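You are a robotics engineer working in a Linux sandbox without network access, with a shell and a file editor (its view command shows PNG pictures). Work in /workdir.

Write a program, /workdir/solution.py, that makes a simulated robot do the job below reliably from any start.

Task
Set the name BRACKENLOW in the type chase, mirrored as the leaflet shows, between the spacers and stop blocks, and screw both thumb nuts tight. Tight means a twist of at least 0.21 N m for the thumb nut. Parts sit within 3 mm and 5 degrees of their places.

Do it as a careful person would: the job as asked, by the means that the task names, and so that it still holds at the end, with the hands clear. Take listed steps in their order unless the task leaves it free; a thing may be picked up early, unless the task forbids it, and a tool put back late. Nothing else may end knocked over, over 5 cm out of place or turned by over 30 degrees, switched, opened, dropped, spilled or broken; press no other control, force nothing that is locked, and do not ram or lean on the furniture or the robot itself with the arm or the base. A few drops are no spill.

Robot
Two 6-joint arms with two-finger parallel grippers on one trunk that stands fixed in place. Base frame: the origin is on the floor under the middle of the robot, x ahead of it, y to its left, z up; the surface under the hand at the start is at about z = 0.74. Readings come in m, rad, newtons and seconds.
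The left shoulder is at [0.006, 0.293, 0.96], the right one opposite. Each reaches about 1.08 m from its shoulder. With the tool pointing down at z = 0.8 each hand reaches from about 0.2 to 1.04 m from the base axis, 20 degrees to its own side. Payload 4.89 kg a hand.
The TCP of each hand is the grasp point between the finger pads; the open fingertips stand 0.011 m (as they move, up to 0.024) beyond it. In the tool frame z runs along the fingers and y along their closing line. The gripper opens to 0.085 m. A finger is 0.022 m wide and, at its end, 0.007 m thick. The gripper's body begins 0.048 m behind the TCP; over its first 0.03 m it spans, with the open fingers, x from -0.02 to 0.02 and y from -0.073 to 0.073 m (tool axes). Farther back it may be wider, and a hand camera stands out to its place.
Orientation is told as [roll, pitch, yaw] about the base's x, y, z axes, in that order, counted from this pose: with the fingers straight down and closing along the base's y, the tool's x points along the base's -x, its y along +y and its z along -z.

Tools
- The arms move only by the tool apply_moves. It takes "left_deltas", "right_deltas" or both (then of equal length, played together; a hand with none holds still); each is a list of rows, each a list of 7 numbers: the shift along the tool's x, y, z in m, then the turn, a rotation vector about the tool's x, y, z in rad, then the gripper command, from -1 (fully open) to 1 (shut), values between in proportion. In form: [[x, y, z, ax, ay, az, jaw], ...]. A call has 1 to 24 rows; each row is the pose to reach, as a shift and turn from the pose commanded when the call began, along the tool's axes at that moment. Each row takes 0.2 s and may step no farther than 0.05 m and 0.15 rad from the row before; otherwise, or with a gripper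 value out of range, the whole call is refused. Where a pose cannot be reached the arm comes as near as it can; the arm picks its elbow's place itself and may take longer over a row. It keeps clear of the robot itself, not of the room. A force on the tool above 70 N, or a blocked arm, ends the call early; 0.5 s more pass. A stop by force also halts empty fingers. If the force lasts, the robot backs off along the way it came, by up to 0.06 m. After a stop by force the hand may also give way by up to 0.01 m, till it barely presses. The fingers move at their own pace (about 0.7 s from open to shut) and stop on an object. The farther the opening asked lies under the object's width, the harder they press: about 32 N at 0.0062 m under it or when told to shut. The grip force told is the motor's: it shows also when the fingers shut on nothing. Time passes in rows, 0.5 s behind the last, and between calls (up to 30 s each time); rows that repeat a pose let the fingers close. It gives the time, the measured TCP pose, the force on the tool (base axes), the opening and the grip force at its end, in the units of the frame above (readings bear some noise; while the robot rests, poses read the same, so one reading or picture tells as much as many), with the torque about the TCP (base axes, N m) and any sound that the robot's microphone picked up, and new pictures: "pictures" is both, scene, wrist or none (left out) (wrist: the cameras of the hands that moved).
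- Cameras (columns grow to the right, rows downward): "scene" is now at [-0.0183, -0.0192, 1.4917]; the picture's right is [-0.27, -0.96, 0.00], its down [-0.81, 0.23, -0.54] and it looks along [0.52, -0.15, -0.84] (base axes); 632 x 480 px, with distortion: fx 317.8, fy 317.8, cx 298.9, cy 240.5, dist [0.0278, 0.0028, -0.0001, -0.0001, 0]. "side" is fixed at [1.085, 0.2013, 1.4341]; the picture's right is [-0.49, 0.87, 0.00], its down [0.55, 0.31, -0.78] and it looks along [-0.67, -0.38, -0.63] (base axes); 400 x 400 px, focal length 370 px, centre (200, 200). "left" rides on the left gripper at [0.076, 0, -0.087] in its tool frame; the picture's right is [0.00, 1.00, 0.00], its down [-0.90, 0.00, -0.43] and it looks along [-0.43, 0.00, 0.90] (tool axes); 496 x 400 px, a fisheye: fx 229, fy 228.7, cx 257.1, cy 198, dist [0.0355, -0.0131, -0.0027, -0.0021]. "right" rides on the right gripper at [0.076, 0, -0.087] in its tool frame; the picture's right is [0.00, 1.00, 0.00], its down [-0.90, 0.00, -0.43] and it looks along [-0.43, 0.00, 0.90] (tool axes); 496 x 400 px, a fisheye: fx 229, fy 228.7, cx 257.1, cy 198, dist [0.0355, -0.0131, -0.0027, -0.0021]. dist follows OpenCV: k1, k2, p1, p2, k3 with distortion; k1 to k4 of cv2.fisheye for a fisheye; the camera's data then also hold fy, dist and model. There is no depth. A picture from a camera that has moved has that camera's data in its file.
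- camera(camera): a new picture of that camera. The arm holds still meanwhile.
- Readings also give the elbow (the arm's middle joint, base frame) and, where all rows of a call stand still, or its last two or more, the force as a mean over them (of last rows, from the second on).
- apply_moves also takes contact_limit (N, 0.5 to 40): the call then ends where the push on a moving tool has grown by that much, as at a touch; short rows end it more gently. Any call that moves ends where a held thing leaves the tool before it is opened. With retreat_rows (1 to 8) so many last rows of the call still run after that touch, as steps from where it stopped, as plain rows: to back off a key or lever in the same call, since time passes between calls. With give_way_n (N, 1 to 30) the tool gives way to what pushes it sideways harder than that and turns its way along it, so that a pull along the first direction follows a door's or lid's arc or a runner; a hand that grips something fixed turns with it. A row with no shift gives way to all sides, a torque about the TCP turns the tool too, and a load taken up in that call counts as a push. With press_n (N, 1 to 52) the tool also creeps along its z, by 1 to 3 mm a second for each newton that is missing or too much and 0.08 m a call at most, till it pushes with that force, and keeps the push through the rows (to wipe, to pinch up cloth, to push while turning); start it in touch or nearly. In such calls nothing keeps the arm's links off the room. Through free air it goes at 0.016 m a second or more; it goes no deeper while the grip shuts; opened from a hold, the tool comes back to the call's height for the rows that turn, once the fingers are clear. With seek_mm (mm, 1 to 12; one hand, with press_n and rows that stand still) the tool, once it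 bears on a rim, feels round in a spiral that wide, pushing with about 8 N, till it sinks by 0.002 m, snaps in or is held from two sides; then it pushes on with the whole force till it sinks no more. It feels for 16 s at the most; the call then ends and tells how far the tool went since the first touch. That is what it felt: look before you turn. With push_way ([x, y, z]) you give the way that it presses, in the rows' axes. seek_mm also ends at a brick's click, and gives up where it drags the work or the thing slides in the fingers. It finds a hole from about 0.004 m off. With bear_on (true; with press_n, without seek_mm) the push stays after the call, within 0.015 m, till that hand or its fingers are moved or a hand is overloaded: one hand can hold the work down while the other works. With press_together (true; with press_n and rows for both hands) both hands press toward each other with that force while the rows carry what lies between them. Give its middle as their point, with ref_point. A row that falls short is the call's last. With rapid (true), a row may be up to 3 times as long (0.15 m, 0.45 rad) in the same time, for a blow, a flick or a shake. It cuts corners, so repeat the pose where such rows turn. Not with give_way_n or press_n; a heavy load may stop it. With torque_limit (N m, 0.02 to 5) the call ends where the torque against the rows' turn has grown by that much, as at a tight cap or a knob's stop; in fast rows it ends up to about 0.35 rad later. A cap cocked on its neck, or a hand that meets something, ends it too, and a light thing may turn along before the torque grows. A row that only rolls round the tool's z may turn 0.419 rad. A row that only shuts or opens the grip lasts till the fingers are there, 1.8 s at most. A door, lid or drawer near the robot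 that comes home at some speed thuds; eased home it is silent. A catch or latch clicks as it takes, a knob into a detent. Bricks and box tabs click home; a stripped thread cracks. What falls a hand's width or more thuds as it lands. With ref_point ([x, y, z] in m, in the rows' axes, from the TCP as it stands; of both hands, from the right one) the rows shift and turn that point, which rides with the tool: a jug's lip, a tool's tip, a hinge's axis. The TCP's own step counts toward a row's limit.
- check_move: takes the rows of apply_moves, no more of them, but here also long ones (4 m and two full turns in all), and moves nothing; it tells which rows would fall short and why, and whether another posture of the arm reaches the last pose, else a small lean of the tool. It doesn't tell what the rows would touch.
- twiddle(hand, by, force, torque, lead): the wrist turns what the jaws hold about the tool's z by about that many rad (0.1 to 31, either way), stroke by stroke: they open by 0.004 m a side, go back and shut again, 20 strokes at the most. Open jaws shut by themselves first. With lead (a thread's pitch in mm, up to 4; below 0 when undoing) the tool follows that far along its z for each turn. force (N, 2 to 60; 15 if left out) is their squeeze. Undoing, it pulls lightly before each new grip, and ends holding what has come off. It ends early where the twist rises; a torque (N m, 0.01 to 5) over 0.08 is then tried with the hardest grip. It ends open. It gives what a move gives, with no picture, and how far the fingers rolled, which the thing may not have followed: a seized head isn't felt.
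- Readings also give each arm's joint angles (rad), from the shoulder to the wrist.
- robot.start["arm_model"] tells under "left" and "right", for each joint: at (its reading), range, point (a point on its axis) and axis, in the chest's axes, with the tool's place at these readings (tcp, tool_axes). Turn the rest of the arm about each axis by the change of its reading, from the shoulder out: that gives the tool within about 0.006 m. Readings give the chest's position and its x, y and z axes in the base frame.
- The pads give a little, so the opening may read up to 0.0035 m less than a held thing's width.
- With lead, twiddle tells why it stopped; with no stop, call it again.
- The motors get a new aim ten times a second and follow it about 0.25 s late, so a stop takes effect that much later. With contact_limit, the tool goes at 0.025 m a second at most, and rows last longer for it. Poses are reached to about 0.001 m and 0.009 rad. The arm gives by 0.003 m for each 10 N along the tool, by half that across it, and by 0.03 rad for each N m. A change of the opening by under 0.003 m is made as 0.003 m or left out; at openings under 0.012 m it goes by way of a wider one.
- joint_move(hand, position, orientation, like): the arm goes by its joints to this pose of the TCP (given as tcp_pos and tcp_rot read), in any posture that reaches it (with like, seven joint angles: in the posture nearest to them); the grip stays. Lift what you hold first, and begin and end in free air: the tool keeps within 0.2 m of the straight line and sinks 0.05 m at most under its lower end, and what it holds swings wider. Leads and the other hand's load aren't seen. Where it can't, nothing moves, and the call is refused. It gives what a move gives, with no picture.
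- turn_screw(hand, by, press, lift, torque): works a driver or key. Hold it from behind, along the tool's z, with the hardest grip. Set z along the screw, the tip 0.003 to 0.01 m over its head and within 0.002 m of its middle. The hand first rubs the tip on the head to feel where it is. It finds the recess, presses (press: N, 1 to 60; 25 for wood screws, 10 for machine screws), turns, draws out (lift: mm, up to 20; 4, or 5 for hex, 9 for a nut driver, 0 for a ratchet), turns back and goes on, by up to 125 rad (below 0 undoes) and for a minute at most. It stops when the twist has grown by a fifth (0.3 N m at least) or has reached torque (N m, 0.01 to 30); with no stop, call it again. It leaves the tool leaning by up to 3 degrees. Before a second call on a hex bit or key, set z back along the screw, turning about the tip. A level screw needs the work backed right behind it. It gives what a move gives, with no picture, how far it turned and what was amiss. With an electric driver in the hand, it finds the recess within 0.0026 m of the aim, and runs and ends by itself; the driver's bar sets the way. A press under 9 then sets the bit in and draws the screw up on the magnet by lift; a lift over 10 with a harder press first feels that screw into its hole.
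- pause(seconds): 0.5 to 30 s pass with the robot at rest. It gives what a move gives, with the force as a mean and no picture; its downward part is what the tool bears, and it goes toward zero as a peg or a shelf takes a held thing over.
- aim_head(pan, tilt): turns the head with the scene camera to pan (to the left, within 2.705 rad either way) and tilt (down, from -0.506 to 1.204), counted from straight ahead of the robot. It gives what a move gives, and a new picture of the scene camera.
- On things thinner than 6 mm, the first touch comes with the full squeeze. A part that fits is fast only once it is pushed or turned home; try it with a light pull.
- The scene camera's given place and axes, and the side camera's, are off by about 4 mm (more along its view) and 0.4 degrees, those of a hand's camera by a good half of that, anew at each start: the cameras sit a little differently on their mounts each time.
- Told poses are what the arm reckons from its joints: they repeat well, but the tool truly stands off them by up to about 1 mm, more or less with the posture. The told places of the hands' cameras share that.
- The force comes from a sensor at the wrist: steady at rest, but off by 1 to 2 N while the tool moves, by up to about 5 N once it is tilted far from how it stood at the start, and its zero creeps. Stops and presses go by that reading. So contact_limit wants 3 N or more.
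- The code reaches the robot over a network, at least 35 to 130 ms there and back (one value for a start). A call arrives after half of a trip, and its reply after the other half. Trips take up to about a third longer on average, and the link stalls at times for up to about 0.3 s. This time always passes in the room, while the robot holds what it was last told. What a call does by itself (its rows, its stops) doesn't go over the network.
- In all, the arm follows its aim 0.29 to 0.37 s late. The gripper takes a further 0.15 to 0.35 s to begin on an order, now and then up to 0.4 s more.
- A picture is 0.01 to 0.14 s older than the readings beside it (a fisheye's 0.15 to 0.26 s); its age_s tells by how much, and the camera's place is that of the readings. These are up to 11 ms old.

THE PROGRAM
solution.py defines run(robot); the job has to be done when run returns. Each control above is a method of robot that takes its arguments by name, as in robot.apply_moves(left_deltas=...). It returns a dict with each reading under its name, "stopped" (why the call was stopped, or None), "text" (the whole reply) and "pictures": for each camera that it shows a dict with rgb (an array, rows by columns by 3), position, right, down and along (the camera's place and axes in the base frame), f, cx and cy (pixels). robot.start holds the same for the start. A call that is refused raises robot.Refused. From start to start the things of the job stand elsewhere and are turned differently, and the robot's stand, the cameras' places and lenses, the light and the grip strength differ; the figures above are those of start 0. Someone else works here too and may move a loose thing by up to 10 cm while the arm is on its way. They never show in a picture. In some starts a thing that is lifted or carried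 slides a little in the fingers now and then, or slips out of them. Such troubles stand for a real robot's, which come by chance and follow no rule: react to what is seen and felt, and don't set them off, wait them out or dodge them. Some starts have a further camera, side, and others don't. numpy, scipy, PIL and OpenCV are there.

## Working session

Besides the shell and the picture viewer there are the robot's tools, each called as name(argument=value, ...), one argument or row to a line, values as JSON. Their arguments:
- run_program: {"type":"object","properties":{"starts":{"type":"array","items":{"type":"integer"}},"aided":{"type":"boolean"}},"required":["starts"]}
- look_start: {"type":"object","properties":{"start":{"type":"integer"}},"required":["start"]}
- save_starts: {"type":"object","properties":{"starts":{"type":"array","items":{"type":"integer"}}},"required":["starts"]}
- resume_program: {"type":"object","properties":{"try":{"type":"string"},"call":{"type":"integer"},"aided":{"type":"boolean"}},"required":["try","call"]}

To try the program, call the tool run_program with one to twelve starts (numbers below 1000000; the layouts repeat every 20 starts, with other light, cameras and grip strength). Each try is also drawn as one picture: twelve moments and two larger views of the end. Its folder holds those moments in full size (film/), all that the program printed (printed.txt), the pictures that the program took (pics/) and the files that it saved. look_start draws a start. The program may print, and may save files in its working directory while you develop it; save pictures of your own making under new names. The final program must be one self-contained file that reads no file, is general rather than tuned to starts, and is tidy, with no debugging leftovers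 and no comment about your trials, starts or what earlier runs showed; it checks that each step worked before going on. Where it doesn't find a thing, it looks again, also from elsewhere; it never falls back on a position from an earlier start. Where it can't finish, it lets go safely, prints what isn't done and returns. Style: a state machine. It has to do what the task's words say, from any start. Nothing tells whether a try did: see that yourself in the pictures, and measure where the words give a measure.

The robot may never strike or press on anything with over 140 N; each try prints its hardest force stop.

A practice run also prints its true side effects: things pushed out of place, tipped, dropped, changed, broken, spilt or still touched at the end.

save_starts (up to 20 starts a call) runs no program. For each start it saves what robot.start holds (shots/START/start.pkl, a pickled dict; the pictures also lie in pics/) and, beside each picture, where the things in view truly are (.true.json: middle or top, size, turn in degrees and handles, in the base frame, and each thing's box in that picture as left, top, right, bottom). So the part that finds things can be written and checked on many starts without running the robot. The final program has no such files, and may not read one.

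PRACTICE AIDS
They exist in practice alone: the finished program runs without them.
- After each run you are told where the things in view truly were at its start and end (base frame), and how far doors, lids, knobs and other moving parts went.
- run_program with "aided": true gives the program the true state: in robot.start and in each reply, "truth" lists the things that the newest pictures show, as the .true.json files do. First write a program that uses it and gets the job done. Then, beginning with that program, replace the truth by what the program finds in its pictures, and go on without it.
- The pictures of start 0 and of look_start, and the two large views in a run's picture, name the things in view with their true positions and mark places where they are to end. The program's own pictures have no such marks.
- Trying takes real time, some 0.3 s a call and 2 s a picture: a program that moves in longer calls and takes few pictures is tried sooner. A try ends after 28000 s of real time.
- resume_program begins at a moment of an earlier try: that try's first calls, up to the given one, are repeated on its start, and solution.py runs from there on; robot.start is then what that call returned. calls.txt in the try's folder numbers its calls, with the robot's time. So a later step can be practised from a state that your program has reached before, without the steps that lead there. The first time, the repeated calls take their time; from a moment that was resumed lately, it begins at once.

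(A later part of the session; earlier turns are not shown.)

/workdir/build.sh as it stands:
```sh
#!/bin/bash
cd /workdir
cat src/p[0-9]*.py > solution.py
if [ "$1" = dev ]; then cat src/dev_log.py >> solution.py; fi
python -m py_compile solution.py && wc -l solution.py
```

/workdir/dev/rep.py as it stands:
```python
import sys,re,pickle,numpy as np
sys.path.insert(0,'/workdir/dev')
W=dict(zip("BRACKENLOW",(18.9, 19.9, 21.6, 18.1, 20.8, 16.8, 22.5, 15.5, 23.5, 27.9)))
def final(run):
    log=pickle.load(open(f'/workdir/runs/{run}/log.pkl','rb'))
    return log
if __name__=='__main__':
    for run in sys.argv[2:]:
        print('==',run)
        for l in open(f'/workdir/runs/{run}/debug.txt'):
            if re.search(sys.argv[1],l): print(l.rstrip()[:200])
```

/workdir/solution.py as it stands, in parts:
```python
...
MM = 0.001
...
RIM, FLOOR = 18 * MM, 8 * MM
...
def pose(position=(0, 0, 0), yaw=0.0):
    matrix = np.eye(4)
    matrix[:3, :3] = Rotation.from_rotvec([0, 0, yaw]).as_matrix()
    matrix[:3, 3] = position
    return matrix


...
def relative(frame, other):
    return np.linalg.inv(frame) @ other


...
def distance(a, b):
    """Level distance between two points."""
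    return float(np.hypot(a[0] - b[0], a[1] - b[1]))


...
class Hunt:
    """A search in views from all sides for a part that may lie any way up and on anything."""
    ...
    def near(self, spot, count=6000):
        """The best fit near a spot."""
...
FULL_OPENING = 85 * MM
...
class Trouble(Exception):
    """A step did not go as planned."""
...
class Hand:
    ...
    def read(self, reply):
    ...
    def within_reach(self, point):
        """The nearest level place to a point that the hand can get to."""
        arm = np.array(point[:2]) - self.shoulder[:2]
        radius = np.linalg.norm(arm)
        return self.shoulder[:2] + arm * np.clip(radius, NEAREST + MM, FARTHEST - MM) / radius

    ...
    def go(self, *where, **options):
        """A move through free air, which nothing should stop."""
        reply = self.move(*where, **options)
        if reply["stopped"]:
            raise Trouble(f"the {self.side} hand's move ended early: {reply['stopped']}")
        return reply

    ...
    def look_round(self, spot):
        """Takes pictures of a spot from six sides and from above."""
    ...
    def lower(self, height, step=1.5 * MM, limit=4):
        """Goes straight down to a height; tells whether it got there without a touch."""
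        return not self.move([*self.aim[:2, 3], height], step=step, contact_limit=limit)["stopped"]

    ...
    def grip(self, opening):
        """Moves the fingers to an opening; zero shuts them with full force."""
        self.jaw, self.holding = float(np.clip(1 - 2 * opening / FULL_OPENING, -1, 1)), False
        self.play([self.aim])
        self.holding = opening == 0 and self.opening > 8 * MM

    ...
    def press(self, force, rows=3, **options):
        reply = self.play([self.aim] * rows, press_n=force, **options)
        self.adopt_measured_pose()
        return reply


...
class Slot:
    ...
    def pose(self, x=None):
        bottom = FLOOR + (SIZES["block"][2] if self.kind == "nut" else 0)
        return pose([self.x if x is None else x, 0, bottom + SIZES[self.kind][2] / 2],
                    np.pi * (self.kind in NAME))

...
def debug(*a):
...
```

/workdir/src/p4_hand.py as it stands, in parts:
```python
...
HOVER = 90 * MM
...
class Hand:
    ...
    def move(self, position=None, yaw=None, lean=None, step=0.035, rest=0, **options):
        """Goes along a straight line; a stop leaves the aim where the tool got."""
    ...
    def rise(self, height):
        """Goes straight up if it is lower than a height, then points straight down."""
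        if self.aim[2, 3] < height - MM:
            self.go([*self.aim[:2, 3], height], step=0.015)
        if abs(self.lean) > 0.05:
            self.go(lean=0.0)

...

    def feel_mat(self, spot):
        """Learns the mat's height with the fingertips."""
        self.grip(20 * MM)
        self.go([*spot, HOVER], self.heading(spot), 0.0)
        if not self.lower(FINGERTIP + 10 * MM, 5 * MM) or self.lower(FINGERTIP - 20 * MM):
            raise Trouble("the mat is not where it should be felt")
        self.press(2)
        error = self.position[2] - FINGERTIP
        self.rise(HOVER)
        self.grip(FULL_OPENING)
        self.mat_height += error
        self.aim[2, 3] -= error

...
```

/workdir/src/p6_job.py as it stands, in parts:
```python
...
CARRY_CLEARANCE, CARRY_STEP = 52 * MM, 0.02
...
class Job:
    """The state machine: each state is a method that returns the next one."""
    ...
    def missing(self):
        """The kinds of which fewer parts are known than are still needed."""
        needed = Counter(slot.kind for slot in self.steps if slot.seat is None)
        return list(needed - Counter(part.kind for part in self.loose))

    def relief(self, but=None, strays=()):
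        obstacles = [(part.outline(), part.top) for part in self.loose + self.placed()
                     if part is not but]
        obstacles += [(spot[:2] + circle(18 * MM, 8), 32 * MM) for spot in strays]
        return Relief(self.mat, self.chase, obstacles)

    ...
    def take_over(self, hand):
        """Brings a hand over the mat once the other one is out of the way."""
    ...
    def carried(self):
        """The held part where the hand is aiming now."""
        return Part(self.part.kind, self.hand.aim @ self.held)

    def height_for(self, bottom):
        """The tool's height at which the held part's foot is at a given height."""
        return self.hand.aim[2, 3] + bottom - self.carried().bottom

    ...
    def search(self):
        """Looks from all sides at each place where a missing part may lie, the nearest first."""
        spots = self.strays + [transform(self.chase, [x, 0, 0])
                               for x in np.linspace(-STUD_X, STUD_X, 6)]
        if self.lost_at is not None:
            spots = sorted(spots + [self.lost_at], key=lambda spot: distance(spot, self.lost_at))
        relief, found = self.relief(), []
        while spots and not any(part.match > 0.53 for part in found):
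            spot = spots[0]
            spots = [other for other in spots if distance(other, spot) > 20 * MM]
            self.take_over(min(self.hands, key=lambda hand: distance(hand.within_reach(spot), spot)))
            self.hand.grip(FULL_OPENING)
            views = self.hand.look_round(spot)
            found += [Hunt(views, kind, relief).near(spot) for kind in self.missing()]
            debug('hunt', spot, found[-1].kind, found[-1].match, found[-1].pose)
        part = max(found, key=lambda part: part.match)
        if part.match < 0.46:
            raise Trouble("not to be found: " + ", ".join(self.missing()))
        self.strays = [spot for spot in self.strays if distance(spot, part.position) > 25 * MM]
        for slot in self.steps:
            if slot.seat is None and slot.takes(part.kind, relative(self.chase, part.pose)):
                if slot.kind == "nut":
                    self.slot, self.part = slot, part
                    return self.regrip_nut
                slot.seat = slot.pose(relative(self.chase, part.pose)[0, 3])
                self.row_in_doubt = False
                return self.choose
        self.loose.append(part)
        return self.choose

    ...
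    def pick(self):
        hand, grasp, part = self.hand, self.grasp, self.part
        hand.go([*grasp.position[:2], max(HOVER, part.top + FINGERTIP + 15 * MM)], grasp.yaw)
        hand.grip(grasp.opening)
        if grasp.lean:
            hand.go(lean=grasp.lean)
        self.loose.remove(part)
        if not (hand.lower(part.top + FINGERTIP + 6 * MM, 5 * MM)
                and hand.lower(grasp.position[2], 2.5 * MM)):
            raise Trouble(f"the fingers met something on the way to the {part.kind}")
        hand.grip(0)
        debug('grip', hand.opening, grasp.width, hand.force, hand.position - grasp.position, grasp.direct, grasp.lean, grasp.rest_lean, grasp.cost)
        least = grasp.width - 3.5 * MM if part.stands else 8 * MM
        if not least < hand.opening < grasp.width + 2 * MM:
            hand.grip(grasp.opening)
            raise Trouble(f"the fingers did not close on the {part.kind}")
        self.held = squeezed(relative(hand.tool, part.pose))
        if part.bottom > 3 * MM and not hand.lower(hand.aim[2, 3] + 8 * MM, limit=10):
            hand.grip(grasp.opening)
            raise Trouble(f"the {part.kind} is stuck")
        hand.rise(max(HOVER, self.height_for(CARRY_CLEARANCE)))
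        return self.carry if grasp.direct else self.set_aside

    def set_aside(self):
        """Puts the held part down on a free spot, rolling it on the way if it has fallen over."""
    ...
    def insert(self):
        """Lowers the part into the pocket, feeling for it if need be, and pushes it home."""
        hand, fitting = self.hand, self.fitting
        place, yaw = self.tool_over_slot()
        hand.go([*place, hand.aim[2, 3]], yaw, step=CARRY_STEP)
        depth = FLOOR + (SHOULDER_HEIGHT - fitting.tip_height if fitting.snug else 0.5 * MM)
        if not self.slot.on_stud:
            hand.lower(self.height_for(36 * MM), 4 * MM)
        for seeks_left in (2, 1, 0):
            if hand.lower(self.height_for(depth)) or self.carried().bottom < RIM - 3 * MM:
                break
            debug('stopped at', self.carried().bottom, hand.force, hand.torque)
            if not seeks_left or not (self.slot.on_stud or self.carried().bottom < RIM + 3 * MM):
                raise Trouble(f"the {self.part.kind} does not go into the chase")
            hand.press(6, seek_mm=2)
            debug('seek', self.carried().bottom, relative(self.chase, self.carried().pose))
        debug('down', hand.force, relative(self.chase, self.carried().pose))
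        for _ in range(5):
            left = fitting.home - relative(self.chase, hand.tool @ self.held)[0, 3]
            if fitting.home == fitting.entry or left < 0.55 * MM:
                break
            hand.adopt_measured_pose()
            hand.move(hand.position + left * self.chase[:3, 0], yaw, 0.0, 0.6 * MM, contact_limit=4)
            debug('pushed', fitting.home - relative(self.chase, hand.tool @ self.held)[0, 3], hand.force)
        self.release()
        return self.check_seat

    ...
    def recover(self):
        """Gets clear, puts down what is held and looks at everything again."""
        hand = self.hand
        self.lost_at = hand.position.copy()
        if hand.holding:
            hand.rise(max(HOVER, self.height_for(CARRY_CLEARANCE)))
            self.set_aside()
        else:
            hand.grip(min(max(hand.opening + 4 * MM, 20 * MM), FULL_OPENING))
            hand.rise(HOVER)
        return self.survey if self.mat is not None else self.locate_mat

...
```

```bash
cd /workdir && python - <<'E'
p='src/p6_job.py'; s=open(p).read()
old=s[s.index("        for seeks_left in (2, 1, 0):"):s.index("        debug('down'")]
new='''        for shift in (0.7 * MM, -0.7 * MM, None):
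            if hand.lower(self.height_for(depth)) or self.carried().bottom < RIM - 3 * MM:
                break
            debug('stopped at', self.carried().bottom, hand.force, hand.torque)
            if shift is None:
                raise Trouble(f"the {self.part.kind} does not go into the chase")
            if self.slot.on_stud or self.carried().bottom < RIM + 3 * MM:
                hand.press(6, seek_mm=2)
                debug('seek', self.carried().bottom, relative(self.chase, self.carried().pose))
            else:
                hand.go([*(place + shift * self.chase[:2, 0]), hand.aim[2, 3] + 4 * MM], yaw, 0.0)
'''
s=s.replace(old,new)
old=s[s.index("        relief, found = self.relief(), []"):s.index("        self.strays = [spot for spot in self.strays if distance(spot, part.position) > 25")]
new='''        relief, found = self.relief(), []

        def credit(part):
            expected = any(distance(part.position, spot) < 10 * MM for spot in self.tried_spots[-1:])
            return part.match + 0.07 * expected

        while spots and not any(credit(part) > 0.53 for part in found):
            spot = spots[0]
            spots = [other for other in spots if distance(other, spot) > 20 * MM]
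            self.take_over(min(self.hands, key=lambda hand: distance(hand.within_reach(spot), spot)))
            self.hand.grip(FULL_OPENING)
            views = self.hand.look_round(spot)
            found += [Hunt(views, kind, relief).near(spot) for kind in self.missing()]
            debug('hunt', spot, found[-1].kind, found[-1].match, found[-1].pose)
        part = max(found, key=credit)
        if part.match < 0.46:
            raise Trouble("not to be found: " + ", ".join(self.missing()))
'''
s=s.replace(old,new)
open(p,'w').write(s)
E
cat > dev/inject_off.py <<'E'

# dev only: the last spacer is aimed off on purpose
_tos = Job.tool_over_slot
def tool_over_slot(self):
    place, yaw = _tos(self)
    if self.fitting.snug:
        sign = 1 if int(self.robot.start['pictures']['scene']['f'] * 1000) % 2 else -1
        place = place + sign * 1.2 * MM * self.chase[:2, 0]
        debug('INJECT off', sign)
    return place, yaw
Job.tool_over_slot = tool_over_slot
E
./build.sh dev && cat dev/inject_off.py >> solution.py; python dev/rep.py 'PRINT|aside|hunt|grip' 024_start23 | cut -c1-170 | tail -22
```

```text
1763 solution.py
#551 aside [0.376, -0.3527, 0.0222] 1.5708 1.0000 [0.0004, 0.0003, -0.0] [0.6, 0.8, 0.6] [376.4 -374.8 15.0 | 0 0 -1569]
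#566 hunt [0.3764, -0.3748, 0.015] spacer 0.5070 [375.6 -373.6 9.9 | 0 0 -1560]
#574 hunt [0.3615, -0.2825, 0.0] spacer 0.4137 [331.9 -278.6 21.3 | 36 -2205 -2205]
#582 hunt [0.4147, -0.2835, 0.0] spacer 0.2996 [430.2 -307.3 25.6 | -798 -1083 -1395]
#590 hunt [0.3083, -0.2815, 0.0] spacer 0.4714 [331.3 -279.4 22.0 | 1427 -124 37]
#598 hunt [0.4679, -0.2845, 0.0] spacer 0.2973 [452.0 -308.0 25.5 | -815 1085 1391]
#606 hunt [0.5211, -0.2855, 0.0] spacer 0.3907 [556.6 -290.4 39.4 | -1083 1029 1197]
#614 hunt [0.503, -0.4946, 0.02] spacer 0.4016 [497.2 -507.5 15.0 | 512 1424 1045]
#626 hunt [0.2135, -0.4946, 0.02] spacer 0.4830 [196.7 -507.1 13.3 | 164 2133 -2137]
#638 hunt [0.5435, -0.4946, 0.02] spacer 0.3814 [542.2 -499.2 15.5 | 505 1375 1105]
#646 hunt [0.5743, -0.2865, 0.0] spacer 0.3680 [556.7 -289.9 37.7 | -1300 974 910]
#654 hunt [0.5675, -0.4946, 0.02] spacer 0.3625 [621.2 -489.1 15.9 | 701 -1152 2209]
#662 hunt [0.7025, -0.4691, 0.02] spacer 0.3053 [704.8 -475.6 12.3 | 979 -1007 1818]
#670 hunt [0.719, -0.3191, 0.02] spacer 0.3658 [739.7 -341.3 10.1 | 1004 882 -1598]
#678 hunt [0.728, -0.3956, 0.02] spacer 0.3265 [740.6 -361.1 10.1 | -1007 775 1535]
#686 hunt [0.7415, -0.4421, 0.02] spacer 0.3086 [703.4 -477.0 10.8 | 1089 -777 1364]
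#694 hunt [0.7415, -0.1076, 0.02] spacer 0.2228 [757.3 -48.0 11.3 | 221 172 -1626]
#705 grip 0.0253 0.0250 [-0.1, 0.6, 0.0] [0.0007, -0.0005, 0.0004] True 0.0000 0.0000 0.3972
#727 grip 0.0279 0.0280 [-0.3, 0.2, 0.2] [0.0002, -0.0003, -0.0004] True 0.0000 0.0000 0.0000
#761 grip 0.0260 0.0280 [0.8, 0.2, 0.8] [-0.0008, 0.0003, -0.0004] True 0.0000 0.0000 0.0000
#784 PRINT The name is set and locked.
#784 PRINT cpu 104.2000
```

run_program(
  starts=[1,4,5],
  aided=true,
)

```text
start 1: the program ran to its end; ended at 1130 s after 431 calls; force stops 0; side effects: none; picture: runs/025_start1/film.png
truly, at the start (base frame, m): type chase middle [0.439, -0.241, 0.765], turned -178.0 degrees; brass letter w middle [0.439, -0.045, 0.755], turned -163.0 degrees; brass letter o middle [0.576, -0.093, 0.755], turned -3.0 degrees; brass letter l middle [0.578, -0.027, 0.755], turned 180.0 degrees; brass letter n middle [0.349, -0.1, 0.755], turned 46.0 degrees; brass letter e middle [0.297, -0.065, 0.755], turned 152.0 degrees; brass letter k middle [0.649, -0.104, 0.755], turned 178.0 degrees; brass letter c middle [0.619, -0.057, 0.755], turned -58.0 degrees; brass letter a middle [0.341, -0.055, 0.755], turned -178.0 degrees; brass letter r middle [0.507, -0.045, 0.755], turned 178.0 degrees; brass letter b middle [0.513, -0.108, 0.755], turned -174.0 degrees; silver spacer middle [0.473, -0.1, 0.753], turned -159.0 degrees; black stop block middle [0.635, -0.183, 0.755], turned -168.0 degrees; silver spacer middle [0.413, -0.123, 0.753], turned 166.0 degrees; black stop block middle [0.3, -0.253, 0.755], turned -152.0 degrees; thumb nut middle [0.637, -0.238, 0.75], turned -165.0 degrees
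truly, at the end (base frame, m): type chase middle [0.438, -0.239, 0.765], turned -179.0 degrees; brass letter w middle [0.528, -0.184, 0.763], turned -179.0 degrees; brass letter o middle [0.502, -0.185, 0.763], turned 1.0 degrees; brass letter l middle [0.482, -0.185, 0.763], turned -179.0 degrees; brass letter n middle [0.463, -0.185, 0.763], turned -179.0 degrees; brass letter e middle [0.444, -0.186, 0.763], turned -179.0 degrees; brass letter k middle [0.425, -0.186, 0.763], turned -179.0 degrees; brass letter c middle [0.405, -0.186, 0.763], turned -178.0 degrees; brass letter a middle [0.385, -0.187, 0.763], turned -178.0 degrees; brass letter r middle [0.363, -0.187, 0.763], turned -180.0 degrees; brass letter b middle [0.343, -0.188, 0.763], turned -178.0 degrees; silver spacer middle [0.548, -0.183, 0.761], turned -179.0 degrees; black stop block middle [0.57, -0.183, 0.763], turned -179.0 degrees; silver spacer middle [0.326, -0.188, 0.761], turned -178.0 degrees; black stop block middle [0.304, -0.189, 0.763], turned -178.0 degrees; thumb nut middle [0.57, -0.183, 0.782], turned -116.0 degrees
pick: the fingers met something on the way to the block
carry: the E has slid in the fingers
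pick: the part has slipped out of the right hand
start_thread: the nut does not take the thread
recover: the left hand's move ended early: the arm fell short
recover: the part has slipped out of the left hand
The name is set and locked.
cpu 33.8

start 4: the program ran to its end; ended at 1222 s after 447 calls; force stops 0; side effects: none; picture: runs/025_start4/film.png
truly, at the start (base frame, m): type chase middle [0.428, -0.251, 0.765], turned -179.0 degrees; brass letter w middle [0.371, -0.104, 0.755], turned 64.0 degrees; brass letter o middle [0.573, -0.115, 0.755], turned -177.0 degrees; brass letter l middle [0.574, -0.059, 0.755], turned -161.0 degrees; brass letter n middle [0.39, -0.044, 0.755], turned 170.0 degrees; brass letter e middle [0.325, -0.029, 0.755], turned 151.0 degrees; brass letter k middle [0.642, -0.173, 0.755], turned -127.0 degrees; brass letter c middle [0.622, -0.026, 0.755], turned -157.0 degrees; brass letter a middle [0.269, -0.09, 0.755], turned 136.0 degrees; brass letter r middle [0.502, -0.035, 0.755], turned -146.0 degrees; brass letter b middle [0.51, -0.098, 0.755], turned 163.0 degrees; silver spacer middle [0.457, -0.078, 0.753], turned 177.0 degrees; black stop block middle [0.488, -0.282, 0.755], turned -160.0 degrees; silver spacer middle [0.475, -0.139, 0.753], turned 177.0 degrees; black stop block middle [0.291, -0.275, 0.755], turned -166.0 degrees; thumb nut middle [0.639, -0.282, 0.75], turned 155.0 degrees
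truly, at the end (base frame, m): type chase middle [0.428, -0.251, 0.765], turned -179.0 degrees; brass letter w middle [0.518, -0.196, 0.763], turned -179.0 degrees; brass letter o middle [0.492, -0.196, 0.763], turned -179.0 degrees; brass letter l middle [0.472, -0.197, 0.763], turned -179.0 degrees; brass letter n middle [0.452, -0.197, 0.763], turned -179.0 degrees; brass letter e middle [0.432, -0.197, 0.763], turned -179.0 degrees; brass letter k middle [0.413, -0.199, 0.763], turned -179.0 degrees; brass letter c middle [0.393, -0.198, 0.763], turned -179.0 degrees; brass letter a middle [0.373, -0.199, 0.763], turned -179.0 degrees; brass letter r middle [0.352, -0.199, 0.763], turned -179.0 degrees; brass letter b middle [0.333, -0.2, 0.763], turned -179.0 degrees; silver spacer middle [0.315, -0.2, 0.761], turned -179.0 degrees; black stop block middle [0.56, -0.195, 0.763], turned -179.0 degrees; silver spacer middle [0.538, -0.195, 0.761], turned -179.0 degrees; black stop block middle [0.293, -0.201, 0.763], turned -179.0 degrees; thumb nut middle [0.56, -0.195, 0.782], turned -161.0 degrees
carry: the W has slid in the fingers
pick: the fingers did not close on the N
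carry: the part has slipped out of the right hand
pick: the part has slipped out of the right hand
The name is set and locked.
cpu 33.5

start 5: the program ran to its end; ended at 1107 s after 384 calls; force stops 0; side effects: none; picture: runs/025_start5/film.png
truly, at the start (base frame, m): type chase middle [0.451, -0.246, 0.765], turned -179.0 degrees; brass letter w middle [0.446, -0.063, 0.755], turned -178.0 degrees; brass letter o middle [0.571, -0.115, 0.755], turned 159.0 degrees; brass letter l middle [0.554, -0.046, 0.755], turned 151.0 degrees; brass letter n middle [0.346, -0.088, 0.755], turned 176.0 degrees; brass letter e middle [0.342, -0.132, 0.755], turned -144.0 degrees; brass letter k middle [0.66, -0.161, 0.755], turned 42.0 degrees; brass letter c middle [0.632, -0.034, 0.755], turned -142.0 degrees; brass letter a middle [0.258, -0.066, 0.755], turned -167.0 degrees; brass letter r middle [0.499, -0.04, 0.755], turned 163.0 degrees; brass letter b middle [0.388, -0.061, 0.755], turned 157.0 degrees; silver spacer middle [0.528, -0.132, 0.753], turned -179.0 degrees; black stop block middle [0.569, -0.254, 0.755], turned -144.0 degrees; silver spacer middle [0.433, -0.131, 0.753], turned 180.0 degrees; black stop block middle [0.277, -0.226, 0.755], turned -171.0 degrees; thumb nut middle [0.646, -0.238, 0.75], turned -171.0 degrees
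truly, at the end (base frame, m): type chase middle [0.451, -0.246, 0.765], turned -180.0 degrees; brass letter w middle [0.541, -0.192, 0.763], turned -179.0 degrees; brass letter o middle [0.515, -0.192, 0.763], turned -180.0 degrees; brass letter l middle [0.495, -0.192, 0.763], turned -179.0 degrees; brass letter n middle [0.476, -0.192, 0.763], turned -179.0 degrees; brass letter e middle [0.456, -0.192, 0.763], turned -179.0 degrees; brass letter k middle [0.437, -0.193, 0.763], turned -180.0 degrees; brass letter c middle [0.417, -0.193, 0.763], turned -180.0 degrees; brass letter a middle [0.397, -0.193, 0.763], turned -180.0 degrees; brass letter r middle [0.376, -0.193, 0.763], turned -180.0 degrees; brass letter b middle [0.356, -0.193, 0.763], turned -179.0 degrees; silver spacer middle [0.561, -0.191, 0.761], turned 1.0 degrees; black stop block middle [0.583, -0.192, 0.763], turned -179.0 degrees; silver spacer middle [0.339, -0.193, 0.761], turned 180.0 degrees; black stop block middle [0.317, -0.194, 0.763], turned -179.0 degrees; thumb nut middle [0.583, -0.192, 0.782], turned -147.0 degrees
pick: the fingers did not close on the spacer
carry: the O has slid in the fingers
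The name is set and locked.
cpu 20.0
```

```bash
cd /workdir; python dev/rep.py 'INJECT|stopped at' 025_start1 025_start4 025_start5 | cut -c1-120; python dev/rep.py '.' 025_start1 | grep -v -E 'still|seat' | cut -c1-190 | awk -F'[# ]' '$2>335 || ($2>25 && $2<75)'; cat dev/calls.py
```

```text
== 025_start1
#62 stopped at 0.0179 [0.3, -0.4, 0.0] [0.07, 0.01, 0.01]
#283 INJECT off -1
#284 INJECT off -1
== 025_start4
#261 stopped at 0.0166 [-0.3, -0.7, -1.0] [-0.01, 0.0, 0.01]
#376 INJECT off -1
#377 INJECT off -1
== 025_start5
#295 INJECT off -1
#296 INJECT off -1
#26 look block 0.5467 [0.5 -0.0 0.0 | 0 0 4]
#31 PRINT pick: the fingers met something on the way to the block
#42 rough 1.6122 [437.8 -187.5 20.0 | 0 0 27]
#42 found [('nut', [0.638, -0.238]), ('K', [0.649, -0.104]), ('O', [0.577, -0.093]), ('W', [0.439, -0.045]), ('R', [0.506, -0.045]), ('N', [0.349, -0.099]), ('A', [0.342, -0.055]), ('block',
#50 hunt [0.6368, -0.1829, 0.0468] block 0.7021 [641.8 -153.3 12.0 | -0 -0 266]
#51 look block 0.5447 [0.1 0.1 0.0 | 0 -0 0]
#57 grip 0.0251 0.0250 [0.0, -0.2, 0.0] [0.0, -0.0001, -0.0001] True 0.0000 0.0000 0.1781
#59 chase 0.7393 [0.0 -0.1 0.0 | 0 0 2]
#59 held 0.7438 [-0.2 -0.0 0.0 | -0 -0 -0]
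#62 stopped at 0.0179 [0.3, -0.4, 0.0] [0.07, 0.01, 0.01]
#63 seek 0.0079 [133.2 0.3 20.1 | -13 2 7]
#64 down [0.0, -0.5, -1.9] [133.2 0.5 20.7 | -0 2 7]
#67 chase 0.5910 [-0.4 0.8 0.0 | 0 0 -5]
#68 look block 0.6090 [0.6 0.1 0.0 | 0 0 9]
#74 grip 0.0251 0.0250 [0.0, 0.2, 0.2] [0.0003, 0.0, 0.0002] True 0.0000 0.0000 0.4251
#336 turned 0.0388 [0.0, -0.1, 2.4] [-0.01, 0.09, 0.07]
#337 twiddle None 16.2320 0.0356 [0.1333, 0.0, 0.064] 0.0090
#339 twiddle None 15.7080 0.0324 [0.1326, -0.0003, 0.0604] 0.0120
#341 twiddle the twist at the wrist rose to the torque asked for 2.5130 0.0319 [0.1329, 0.0001, 0.0613] -0.0050
#344 twist 0.1300 [-0.1 -0.0 -0.4 | -2 4 -6]
#345 twist 0.1300 [-0.1 -0.0 -0.3 | -2 4 -11]
#346 twist 0.2500 [0.0 -0.0 -0.1 | -2 3 -10]
#347 twist 0.2700 [0.0 -0.0 -0.1 | -2 4 -10]
#348 twist 0.3000 [0.0 -0.0 -0.1 | -2 4 -11]
#366 calibrated left 0.0971 0.7430 [0.7 0.6 -3.7 | -5 -0 4]
#368 look nut 0.7262 [-0.6 -0.9 0.0 | 0 0 0]
#374 grip 0.0259 0.0280 [0.0, 1.4, 1.2] [0.0, 0.0002, 0.0004] True 0.0000 0.0000 0.0000
#376 chase 0.6875 [-0.9 0.3 0.0 | 0 0 0]
#376 held 0.5875 [-0.0 0.7 -0.0 | 0 0 -0]
#378 nut down 0.0466 [0.5, 0.6, 0.3]
#379 seek 0.0425 [-132.3 0.2 50.0 | -1 -4 1524]
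#380 turned 0.0417 [0.1, 1.3, 3.9] [-0.13, 0.07, 0.01]
#380 PRINT start_thread: the nut does not take the thread
#381 PRINT recover: the left hand's move ended early: the arm fell short
#382 PRINT recover: the part has slipped out of the left hand
#396 rough 1.4834 [438.0 -185.7 20.0 | 0 0 22]
#396 found [] strays [[0.6395, -0.3895, 0.02], [0.614, -0.3895, 0.02], [0.5885, -0.3895, 0.02], [0.7265, -0.004, 0.02], [0.563, -0.3895, 0.02], [0.722, -0.22, 0.02], [0.2495, -0.361, 0.02], 
#408 hunt [0.3041, -0.192, 0.0993] nut 0.6474 [304.2 -189.4 46.1 | -0 -0 -1965]
#413 turned 0.0378 [-6.4, 0.7, 3.7] [-0.1, 0.0, 0.02]
#414 twiddle None 16.4060 0.0345 [-0.1336, -0.0001, 0.0632] -0.0090
#416 twiddle the twist at the wrist rose to the torque asked for 15.0100 0.0315 [-0.1342, -0.0002, 0.0593] 0.0090
#419 twist 0.1800 [-0.1 -0.0 0.4 | 2 2 -5]
#420 twist 0.1800 [-0.1 -0.0 0.3 | 2 2 -11]
#421 twist 0.2400 [0.0 0.0 0.2 | 2 1 -9]
#422 twist 0.3300 [0.0 0.0 0.2 | 2 2 -10]
#431 PRINT The name is set and locked.
#431 PRINT cpu 33.8000
import pickle,numpy as np,re,sys
run,side,a,b=sys.argv[1],sys.argv[2],int(sys.argv[3]),int(sys.argv[4])
log=pickle.load(open(f'/workdir/runs/{run}/log.pkl','rb'))
for j in range(a,b+1):
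    r=log[j]['reply']; k=log[j]['kw']
    if side+'_tcp_pos' not in r: print(j,log[j]['name'],r['text'][:150]); continue
    extra=[l[:170] for l in r['text'].split('\n') if not re.match(r'(left_|right_|chest|head|clock|left joints|right joints|stopped|$)',l)]
    print(j,r[side+'_tcp_pos'],r[side+'_tcp_rot'],r[side+'_ft_force'],r[side+'_grip_width'],len(k.get(side+'_deltas',[])),(r['stopped'] or '')[:70],*extra)
```

```bash
cd /workdir && python dev/calls.py 025_start1 left 373 385; python dev/calls.py 025_start1 left 409 414; python dev/calls.py 025_start1 right 27 33; grep -h -E "nut down|turned|seek" runs/01[79]*/debug.txt runs/02[2-5]*/debug.txt | grep -v -E "seek 0.0[01]" | awk '{print $2, ($2=="nut"?$4:$3)}' | sort | awk '{a[$1]=a[$1]" "$2} END{for(k in a) print k, a[k]}'
```

```text
373 [0.2483, -0.295, 0.7713] [0.004, -0.002, -1.129] [0.1, 1.6, 1.0] 0.0375 7 
374 [0.2483, -0.2951, 0.7714] [0.004, -0.002, -1.129] [0.0, 1.4, 1.2] 0.0259 1 
375 [0.2482, -0.2956, 0.8329] [0.004, -0.002, -1.129] [0.2, 0.7, 0.1] 0.0259 5 
376 [0.3345, -0.2388, 0.833] [0.002, 0.0, -1.002] [-0.1, 1.2, 0.5] 0.0259 9 
377 [0.3042, -0.1916, 0.833] [0.005, -0.002, 0.002] [1.0, 0.4, 0.2] 0.0259 8 
378 [0.3048, -0.1919, 0.818] [0.003, -0.002, 0.0] [0.5, 0.6, 0.3] 0.0257 16 stopped in row 13 (left hand): the force on the tool changed by as muc
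379 [0.3046, -0.1914, 0.8139] [0.002, -0.004, 0.0] [2.1, 0.2, 1.6] 0.0257 3 stopped in row 3 (left hand): it sank and bears again, or is held from the left tool went since the first touch: [0.0, 0.0001, -0.0001]
380 [0.3043, -0.1917, 0.8131] [0.002, -0.002, -3.0] [0.1, 1.3, 3.9] 0.0257 15 
381 [0.3053, -0.1896, 0.8223] [-0.014, 0.002, -3.004] [4.9, -0.2, -19.1] 0.0257 2 
382 [0.3041, -0.192, 0.8423] [0.007, 0.004, -3.0] [0.3, 0.2, 0.7] 0.0 1 stopped in row 1 (left hand): the held thing left the tool; the comman
383 [0.304, -0.1916, 0.8428] [0.008, 0.004, -3.0] [1.0, 0.7, 1.0] 0.02 1 
384 [0.4678, 0.302, 1.0092] [-0.005, -0.005, -0.497] [0.3, 0.9, 0.8] 0.02 20 
385 [0.5001, 0.4004, 1.0432] [0.0, -0.002, 0.0] [0.3, 1.5, 0.7] 0.02 4 
409 [0.3049, -0.1885, 0.833] [-0.002, 0.002, 0.018] [0.8, 1.1, 0.6] 0.0853 4 
410 [0.3049, -0.1888, 0.8334] [0.0, 0.002, 0.018] [0.6, 0.9, 0.7] 0.04 1 
411 [0.3054, -0.1894, 0.8095] [0.0, 0.002, 0.018] [0.5, 0.4, 0.1] 0.04 16 
412 [0.3054, -0.189, 0.8095] [0.0, 0.002, 0.018] [0.7, 0.1, 0.0] 0.0259 1 
413 [0.3033, -0.1891, 0.8088] [0.0, -0.005, -2.984] [-6.4, 0.7, 3.7] 0.0259 15 
414 [0.3045, -0.1889, 0.8062] [0.005, -0.009, 2.601] [0.4, 0.7, 1.3] 0.0392 0  fingers rolled: 16.406 strokes: 6
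27 check_move every row is in reach
28 [0.6368, -0.183, 0.8332] [0.002, -0.007, 0.21] [0.8, 0.4, -0.5] 0.0848 2 
29 [0.637, -0.1829, 0.8335] [0.004, -0.003, 0.213] [0.6, 0.2, -0.3] 0.0351 1 
30 [0.6367, -0.1829, 0.7977] [0.004, -0.003, 0.213] [0.3, -0.2, -0.3] 0.0351 8 
31 [0.6368, -0.1829, 0.7902] [0.004, -0.003, 0.213] [-0.2, 0.0, 0.5] 0.0351 8 stopped in row 6 (right hand): the force on the tool changed by as muc
32 [0.6368, -0.1829, 0.7901] [0.004, -0.003, 0.213] [0.1, 0.0, -0.1] 0.0392 1 
33 [0.6369, -0.1831, 0.8333] [-0.003, 0.0, 0.213] [0.3, -0.4, -0.7] 0.0392 3 
seek  0.0361 0.0387 0.0388 0.0391 0.0392 0.0393 0.0394 0.0394 0.0394 0.0394 0.0394 0.0395 0.0395 0.0398 0.0425
nut  0.0391 0.0391 0.0392 0.0392 0.0392 0.0392 0.0392 0.0392 0.0393 0.0393 0.0393 0.0393 0.0393 0.0393 0.0394 0.0394 0.0394 0.0394 0.0394 0.0394 0.0394 0.0394 0.0394 0.0394 0.0395 0.0395 0.0395 0.0395 0.0395 0.0395 0.0395 0.0395 0.0396 0.0396 0.0396 0.0396 0.0396 0.0396 0.0396 0.0396 0.0396 0.0397 0.0397 0.0397 0.0397 0.0397 0.0397 0.0397 0.0398 0.0398 0.0398 0.0399 0.0399 0.0435 0.0436 0.0436 0.0439 0.0440 0.0440 0.0441 0.0445 0.0445 0.0446 0.0446 0.0446 0.0450 0.0451 0.0466
turned  0.0351 0.0378 0.0378 0.0379 0.0384 0.0385 0.0385 0.0385 0.0385 0.0385 0.0385 0.0386 0.0386 0.0387 0.0387 0.0387 0.0387 0.0387 0.0387 0.0387 0.0387 0.0388 0.0388 0.0388 0.0388 0.0388 0.0388 0.0388 0.0388 0.0388 0.0388 0.0388 0.0388 0.0388 0.0388 0.0388 0.0388 0.0388 0.0388 0.0388 0.0388 0.0388 0.0389 0.0389 0.0389 0.0389 0.0389 0.0389 0.0390 0.0390 0.0390 0.0390 0.0390 0.0390 0.0390 0.0391 0.0391 0.0391 0.0391 0.0391 0.0391 0.0391 0.0392 0.0392 0.0392 0.0392 0.0392 0.0394 0.0417
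```

```bash
cd /workdir && python - <<'E'
p='src/p4_hand.py'; s=open(p).read()
s=s.replace('''    def feel_mat(self, spot):''','''    def lifts(self):
        """Tells by a light pull whether what is held comes up."""
        return not self.move(self.aim[:3, 3] + [0, 0, 8 * MM], step=MM, contact_limit=6)["stopped"]

    def feel_mat(self, spot):''')
open(p,'w').write(s)
p='src/p6_job.py'; s=open(p).read()
s=s.replace("if part.bottom > 3 * MM and not hand.lower(hand.aim[2, 3] + 8 * MM, limit=10):","if part.bottom > 3 * MM and not hand.lifts():")
s=s.replace('''        """Gets clear, puts down what is held and looks at everything again."""''','''        """Puts down what is held, or lets go if it is stuck, and looks at everything again."""''')
s=s.replace('''        if hand.holding:
            hand.rise(max(HOVER, self.height_for(CARRY_CLEARANCE)))
            self.set_aside()''','''        if hand.holding and hand.lifts():
            hand.rise(max(HOVER, self.height_for(CARRY_CLEARANCE)))
            self.set_aside()''')
open(p,'w').write(s)
E
cat > dev/inject_off.py <<'E'

# dev only: the last spacer is aimed off and the nut's height misjudged on purpose
_tos = Job.tool_over_slot
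def tool_over_slot(self):
    place, yaw = _tos(self)
    if self.fitting.snug and not hasattr(self, 'off_done'):
        sign = 1 if self.mat[1] < -0.21 else -1
        place = place + sign * 1.6 * MM * self.chase[:2, 0]
        debug('INJECT off', sign)
    return place, yaw
Job.tool_over_slot = tool_over_slot
_recover = Job.recover
def recover(self):
    if self.fitting and self.fitting.snug: self.off_done = True
    return _recover(self)
Job.recover = recover
_mount = Job.mount_nut
def mount_nut(self):
    result = _mount(self)
    self.held = pose([0, 0, -3 * MM]) @ self.held
    return result
Job.mount_nut = mount_nut
E
./build.sh dev && cat dev/inject_off.py >> solution.py
```

```text
1767 solution.py
```

run_program(
  starts=[3,9],
  aided=true,
)

```text
start 3: the program ran to its end; ended at 1107 s after 396 calls; force stops 0; side effects: none; picture: runs/026_start3/film.png
truly, at the start (base frame, m): type chase middle [0.441, -0.338, 0.765], turned 179.0 degrees; brass letter w middle [0.361, -0.206, 0.755], turned -144.0 degrees; brass letter o middle [0.578, -0.19, 0.755], turned -155.0 degrees; brass letter l middle [0.577, -0.143, 0.755], turned -176.0 degrees; brass letter n middle [0.362, -0.131, 0.755], turned 171.0 degrees; brass letter e middle [0.315, -0.19, 0.755], turned -177.0 degrees; brass letter k middle [0.635, -0.266, 0.755], turned -154.0 degrees; brass letter c middle [0.62, -0.145, 0.755], turned -178.0 degrees; brass letter a middle [0.264, -0.187, 0.755], turned 170.0 degrees; brass letter r middle [0.526, -0.131, 0.755], turned -38.0 degrees; brass letter b middle [0.535, -0.224, 0.755], turned -176.0 degrees; silver spacer middle [0.494, -0.196, 0.753], turned 98.0 degrees; black stop block middle [0.512, -0.345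, 0.755], turned -150.0 degrees; silver spacer middle [0.45, -0.205, 0.753], turned -166.0 degrees; black stop block middle [0.393, -0.33, 0.755], turned 150.0 degrees; thumb nut middle [0.652, -0.34, 0.75], turned 131.0 degrees
truly, at the end (base frame, m): type chase middle [0.441, -0.338, 0.765], turned 179.0 degrees; brass letter w middle [0.532, -0.287, 0.763], turned 179.0 degrees; brass letter o middle [0.506, -0.286, 0.763], turned 179.0 degrees; brass letter l middle [0.486, -0.285, 0.763], turned 179.0 degrees; brass letter n middle [0.467, -0.285, 0.763], turned 179.0 degrees; brass letter e middle [0.448, -0.285, 0.763], turned 179.0 degrees; brass letter k middle [0.429, -0.285, 0.763], turned 179.0 degrees; brass letter c middle [0.409, -0.284, 0.763], turned 179.0 degrees; brass letter a middle [0.389, -0.284, 0.763], turned 179.0 degrees; brass letter r middle [0.368, -0.283, 0.763], turned 179.0 degrees; brass letter b middle [0.349, -0.283, 0.763], turned 179.0 degrees; silver spacer middle [0.553, -0.287, 0.761], turned -1.0 degrees; black stop block middle [0.575, -0.288, 0.763], turned 179.0 degrees; silver spacer middle [0.333, -0.282, 0.761], turned 178.0 degrees; black stop block middle [0.309, -0.282, 0.763], turned 179.0 degrees; thumb nut middle [0.575, -0.288, 0.782], turned -179.0 degrees
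start_thread: the nut does not take the thread
start_thread: the nut does not take the thread
The name is set and locked.
cpu 33.9

start 9: the program ran to its end; ended at 1260 s after 471 calls; force stops 0; side effects: none; picture: runs/026_start9/film.png
truly, at the start (base frame, m): type chase middle [0.44, -0.24, 0.765], turned -179.0 degrees; brass letter w middle [0.434, -0.042, 0.755], turned 179.0 degrees; brass letter o middle [0.573, -0.118, 0.755], turned -48.0 degrees; brass letter l middle [0.584, -0.048, 0.755], turned -173.0 degrees; brass letter n middle [0.26, -0.124, 0.755], turned -172.0 degrees; brass letter e middle [0.25, -0.181, 0.755], turned 158.0 degrees; brass letter k middle [0.642, -0.098, 0.755], turned -168.0 degrees; brass letter c middle [0.634, -0.035, 0.755], turned 173.0 degrees; brass letter a middle [0.254, -0.059, 0.755], turned 180.0 degrees; brass letter r middle [0.538, -0.039, 0.755], turned -169.0 degrees; brass letter b middle [0.496, -0.062, 0.755], turned -154.0 degrees; silver spacer middle [0.458, -0.105, 0.753], turned 167.0 degrees; black stop block middle [0.509, -0.284, 0.755], turned -156.0 degrees; silver spacer middle [0.381, -0.102, 0.753], turned -150.0 degrees; black stop block middle [0.33, -0.236, 0.755], turned -175.0 degrees; thumb nut middle [0.633, -0.292, 0.75], turned 171.0 degrees
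truly, at the end (base frame, m): type chase middle [0.44, -0.239, 0.765], turned -179.0 degrees; brass letter w middle [0.529, -0.185, 0.763], turned -178.0 degrees; brass letter o middle [0.503, -0.185, 0.763], turned 2.0 degrees; brass letter l middle [0.484, -0.185, 0.763], turned -179.0 degrees; brass letter n middle [0.465, -0.186, 0.763], turned -179.0 degrees; brass letter e middle [0.445, -0.187, 0.763], turned -179.0 degrees; brass letter k middle [0.425, -0.187, 0.763], turned -179.0 degrees; brass letter c middle [0.406, -0.187, 0.763], turned -179.0 degrees; brass letter a middle [0.386, -0.188, 0.763], turned -179.0 degrees; brass letter r middle [0.365, -0.189, 0.763], turned -179.0 degrees; brass letter b middle [0.345, -0.189, 0.763], turned -178.0 degrees; silver spacer middle [0.549, -0.183, 0.761], turned -178.0 degrees; black stop block middle [0.572, -0.184, 0.763], turned -178.0 degrees; silver spacer middle [0.328, -0.189, 0.761], turned -179.0 degrees; black stop block middle [0.306, -0.19, 0.763], turned -179.0 degrees; thumb nut middle [0.572, -0.183, 0.782], turned -150.0 degrees
carry: the W has slid in the fingers
carry: the A has slid in the fingers
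insert: the spacer does not go into the chase
start_thread: the nut does not take the thread
start_thread: the nut does not take the thread
The name is set and locked.
cpu 34.9
```

```bash
cd /workdir; for r in 026_start3 026_start9; do python dev/rep.py 'INJECT|stopped at|PRINT|turned|hunt|twiddle|seat spacer|before B| down' $r | cut -c1-150 | awk -F'[# ]' '$2>255'; done
```

```text
#258 INJECT off 1
#259 before B 0.8958 [-0.3 0.5 0.0 | 0 0 -36]
#259 INJECT off 1
#262 down [1.0, 0.9, 0.4] [-108.8 -0.0 25.5 | -0 -2 -0]
#265 seat spacer 0.7188 [1.7 -0.0 0.0 | 0 0 -3]
#267 seat spacer 0.7159 [0.7 0.4 0.0 | 0 0 1]
#270 seat spacer 0.7000 [1.5 -0.1 0.0 | 0 0 8]
#281 nut down 0.0399 [0.9, 0.8, 0.4]
#282 turned 0.0421 [1.2, 1.3, 3.1] [-0.17, 0.14, 0.02]
#282 PRINT start_thread: the nut does not take the thread
#302 hunt [0.5757, -0.2874, 0.0667] nut 0.6320 [575.3 -287.5 46.2 | 0 -0 2253]
#307 turned 0.0382 [0.7, 0.5, 3.3] [-0.09, 0.23, 0.03]
#308 twiddle None 16.4060 0.0349 [0.133, -0.0007, 0.0637] -0.0100
#310 twiddle the twist at the wrist rose to the torque asked for 14.9230 0.0319 [0.1331, -0.0005, 0.0595] 0.0070
#349 nut down 0.0394 [0.6, -0.5, 0.2]
#350 turned 0.0418 [-0.5, -0.8, 3.3] [0.21, -0.05, 0.0]
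#350 PRINT start_thread: the nut does not take the thread
#374 hunt [0.3088, -0.2821, 0.0671] nut 0.6119 [309.1 -281.7 45.5 | 0 -0 2377]
#379 turned 0.0372 [-1.1, -3.9, 4.8] [-0.02, 0.12, 0.01]
#380 twiddle None 16.4060 0.0339 [-0.133, -0.0012, 0.0631] 0.0040
#382 twiddle the twist at the wrist rose to the torque asked for 14.9230 0.0309 [-0.133, -0.0015, 0.0599] 0.0090
#392 seat spacer 0.7131 [0.9 -0.5 0.0 | 0 0 1]
#394 seat spacer 0.7045 [1.5 -0.5 0.0 | 0 0 -10]
#396 PRINT The name is set and locked.
#396 PRINT cpu 33.9000
#265 stopped at 0.0172 [-0.3, -0.5, -0.4] [0.09, -0.06, 0.02]
#267 down [1.0, 0.6, -0.5] [-78.2 -1.0 20.4 | 0 0 3140]
#283 down [0.4, -0.5, 0.1] [-97.0 -0.2 20.1 | 0 0 -3142]
#295 INJECT off -1
#296 before B 0.9098 [0.2 0.2 0.0 | 0 0 -0]
#296 INJECT off -1
#299 stopped at 0.0319 [1.0, -0.5, 1.1] [0.11, 0.1, 0.01]
#301 stopped at 0.0320 [0.4, -0.2, 0.4] [0.05, 0.06, 0.03]
#303 stopped at 0.0320 [0.7, 0.2, 0.0] [0.02, 0.05, 0.02]
#303 PRINT insert: the spacer does not go into the chase
#323 seat spacer 0.7115 [0.1 0.7 0.0 | 0 0 11]
#334 before B 0.8766 [0.7 0.0 0.0 | 0 0 34]
#337 down [1.1, -0.3, -0.9] [-110.1 -0.0 25.5 | -0 -5 -0]
#340 seat spacer 0.7493 [-0.0 -0.5 0.0 | 0 0 12]
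#342 seat spacer 0.7109 [0.1 1.2 0.0 | 0 0 16]
#345 seat spacer 0.7403 [-0.0 -0.4 0.0 | 0 0 4]
#356 nut down 0.0397 [-0.1, -0.1, 0.7]
#357 turned 0.0421 [0.5, -1.4, 4.0] [0.17, 0.08, 0.05]
#357 PRINT start_thread: the nut does not take the thread
#377 hunt [0.572, -0.183, 0.0669] nut 0.6427 [572.1 -182.7 45.8 | 0 -0 1422]
#382 turned 0.0376 [0.0, -1.3, 3.9] [0.17, 0.08, 0.04]
#383 twiddle None 16.4060 0.0344 [0.1327, -0.0004, 0.0639] 0.0110
#385 twiddle the twist at the wrist rose to the torque asked for 14.9570 0.0314 [0.1331, -0.0001, 0.0604] -0.0050
#421 nut down 0.0397 [0.6, 0.6, 1.2]
#422 turned 0.0420 [0.3, 0.9, 3.9] [-0.02, 0.09, 0.01]
#422 PRINT start_thread: the nut does not take the thread
#446 hunt [0.3056, -0.1896, 0.0668] nut 0.5893 [305.9 -188.9 46.2 | 0 -0 2105]
#451 turned 0.0380 [-1.5, -3.9, 3.9] [0.04, 0.0, 0.05]
#452 twiddle None 16.4060 0.0347 [-0.1329, -0.0005, 0.0648] 0.0050
#454 twiddle None 15.7080 0.0316 [-0.133, -0.0003, 0.0602] 0.0030
#456 twiddle the twist at the wrist rose to the torque asked for 0.1570 0.0316 [-0.1329, -0.0001, 0.0624] 0.0030
#467 seat spacer 0.6997 [0.0 1.1 0.0 | 0 0 23]
#469 seat spacer 0.7147 [-0.4 -0.6 0.0 | 0 0 -7]
#471 PRINT The name is set and locked.
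#471 PRINT cpu 34.9000
```

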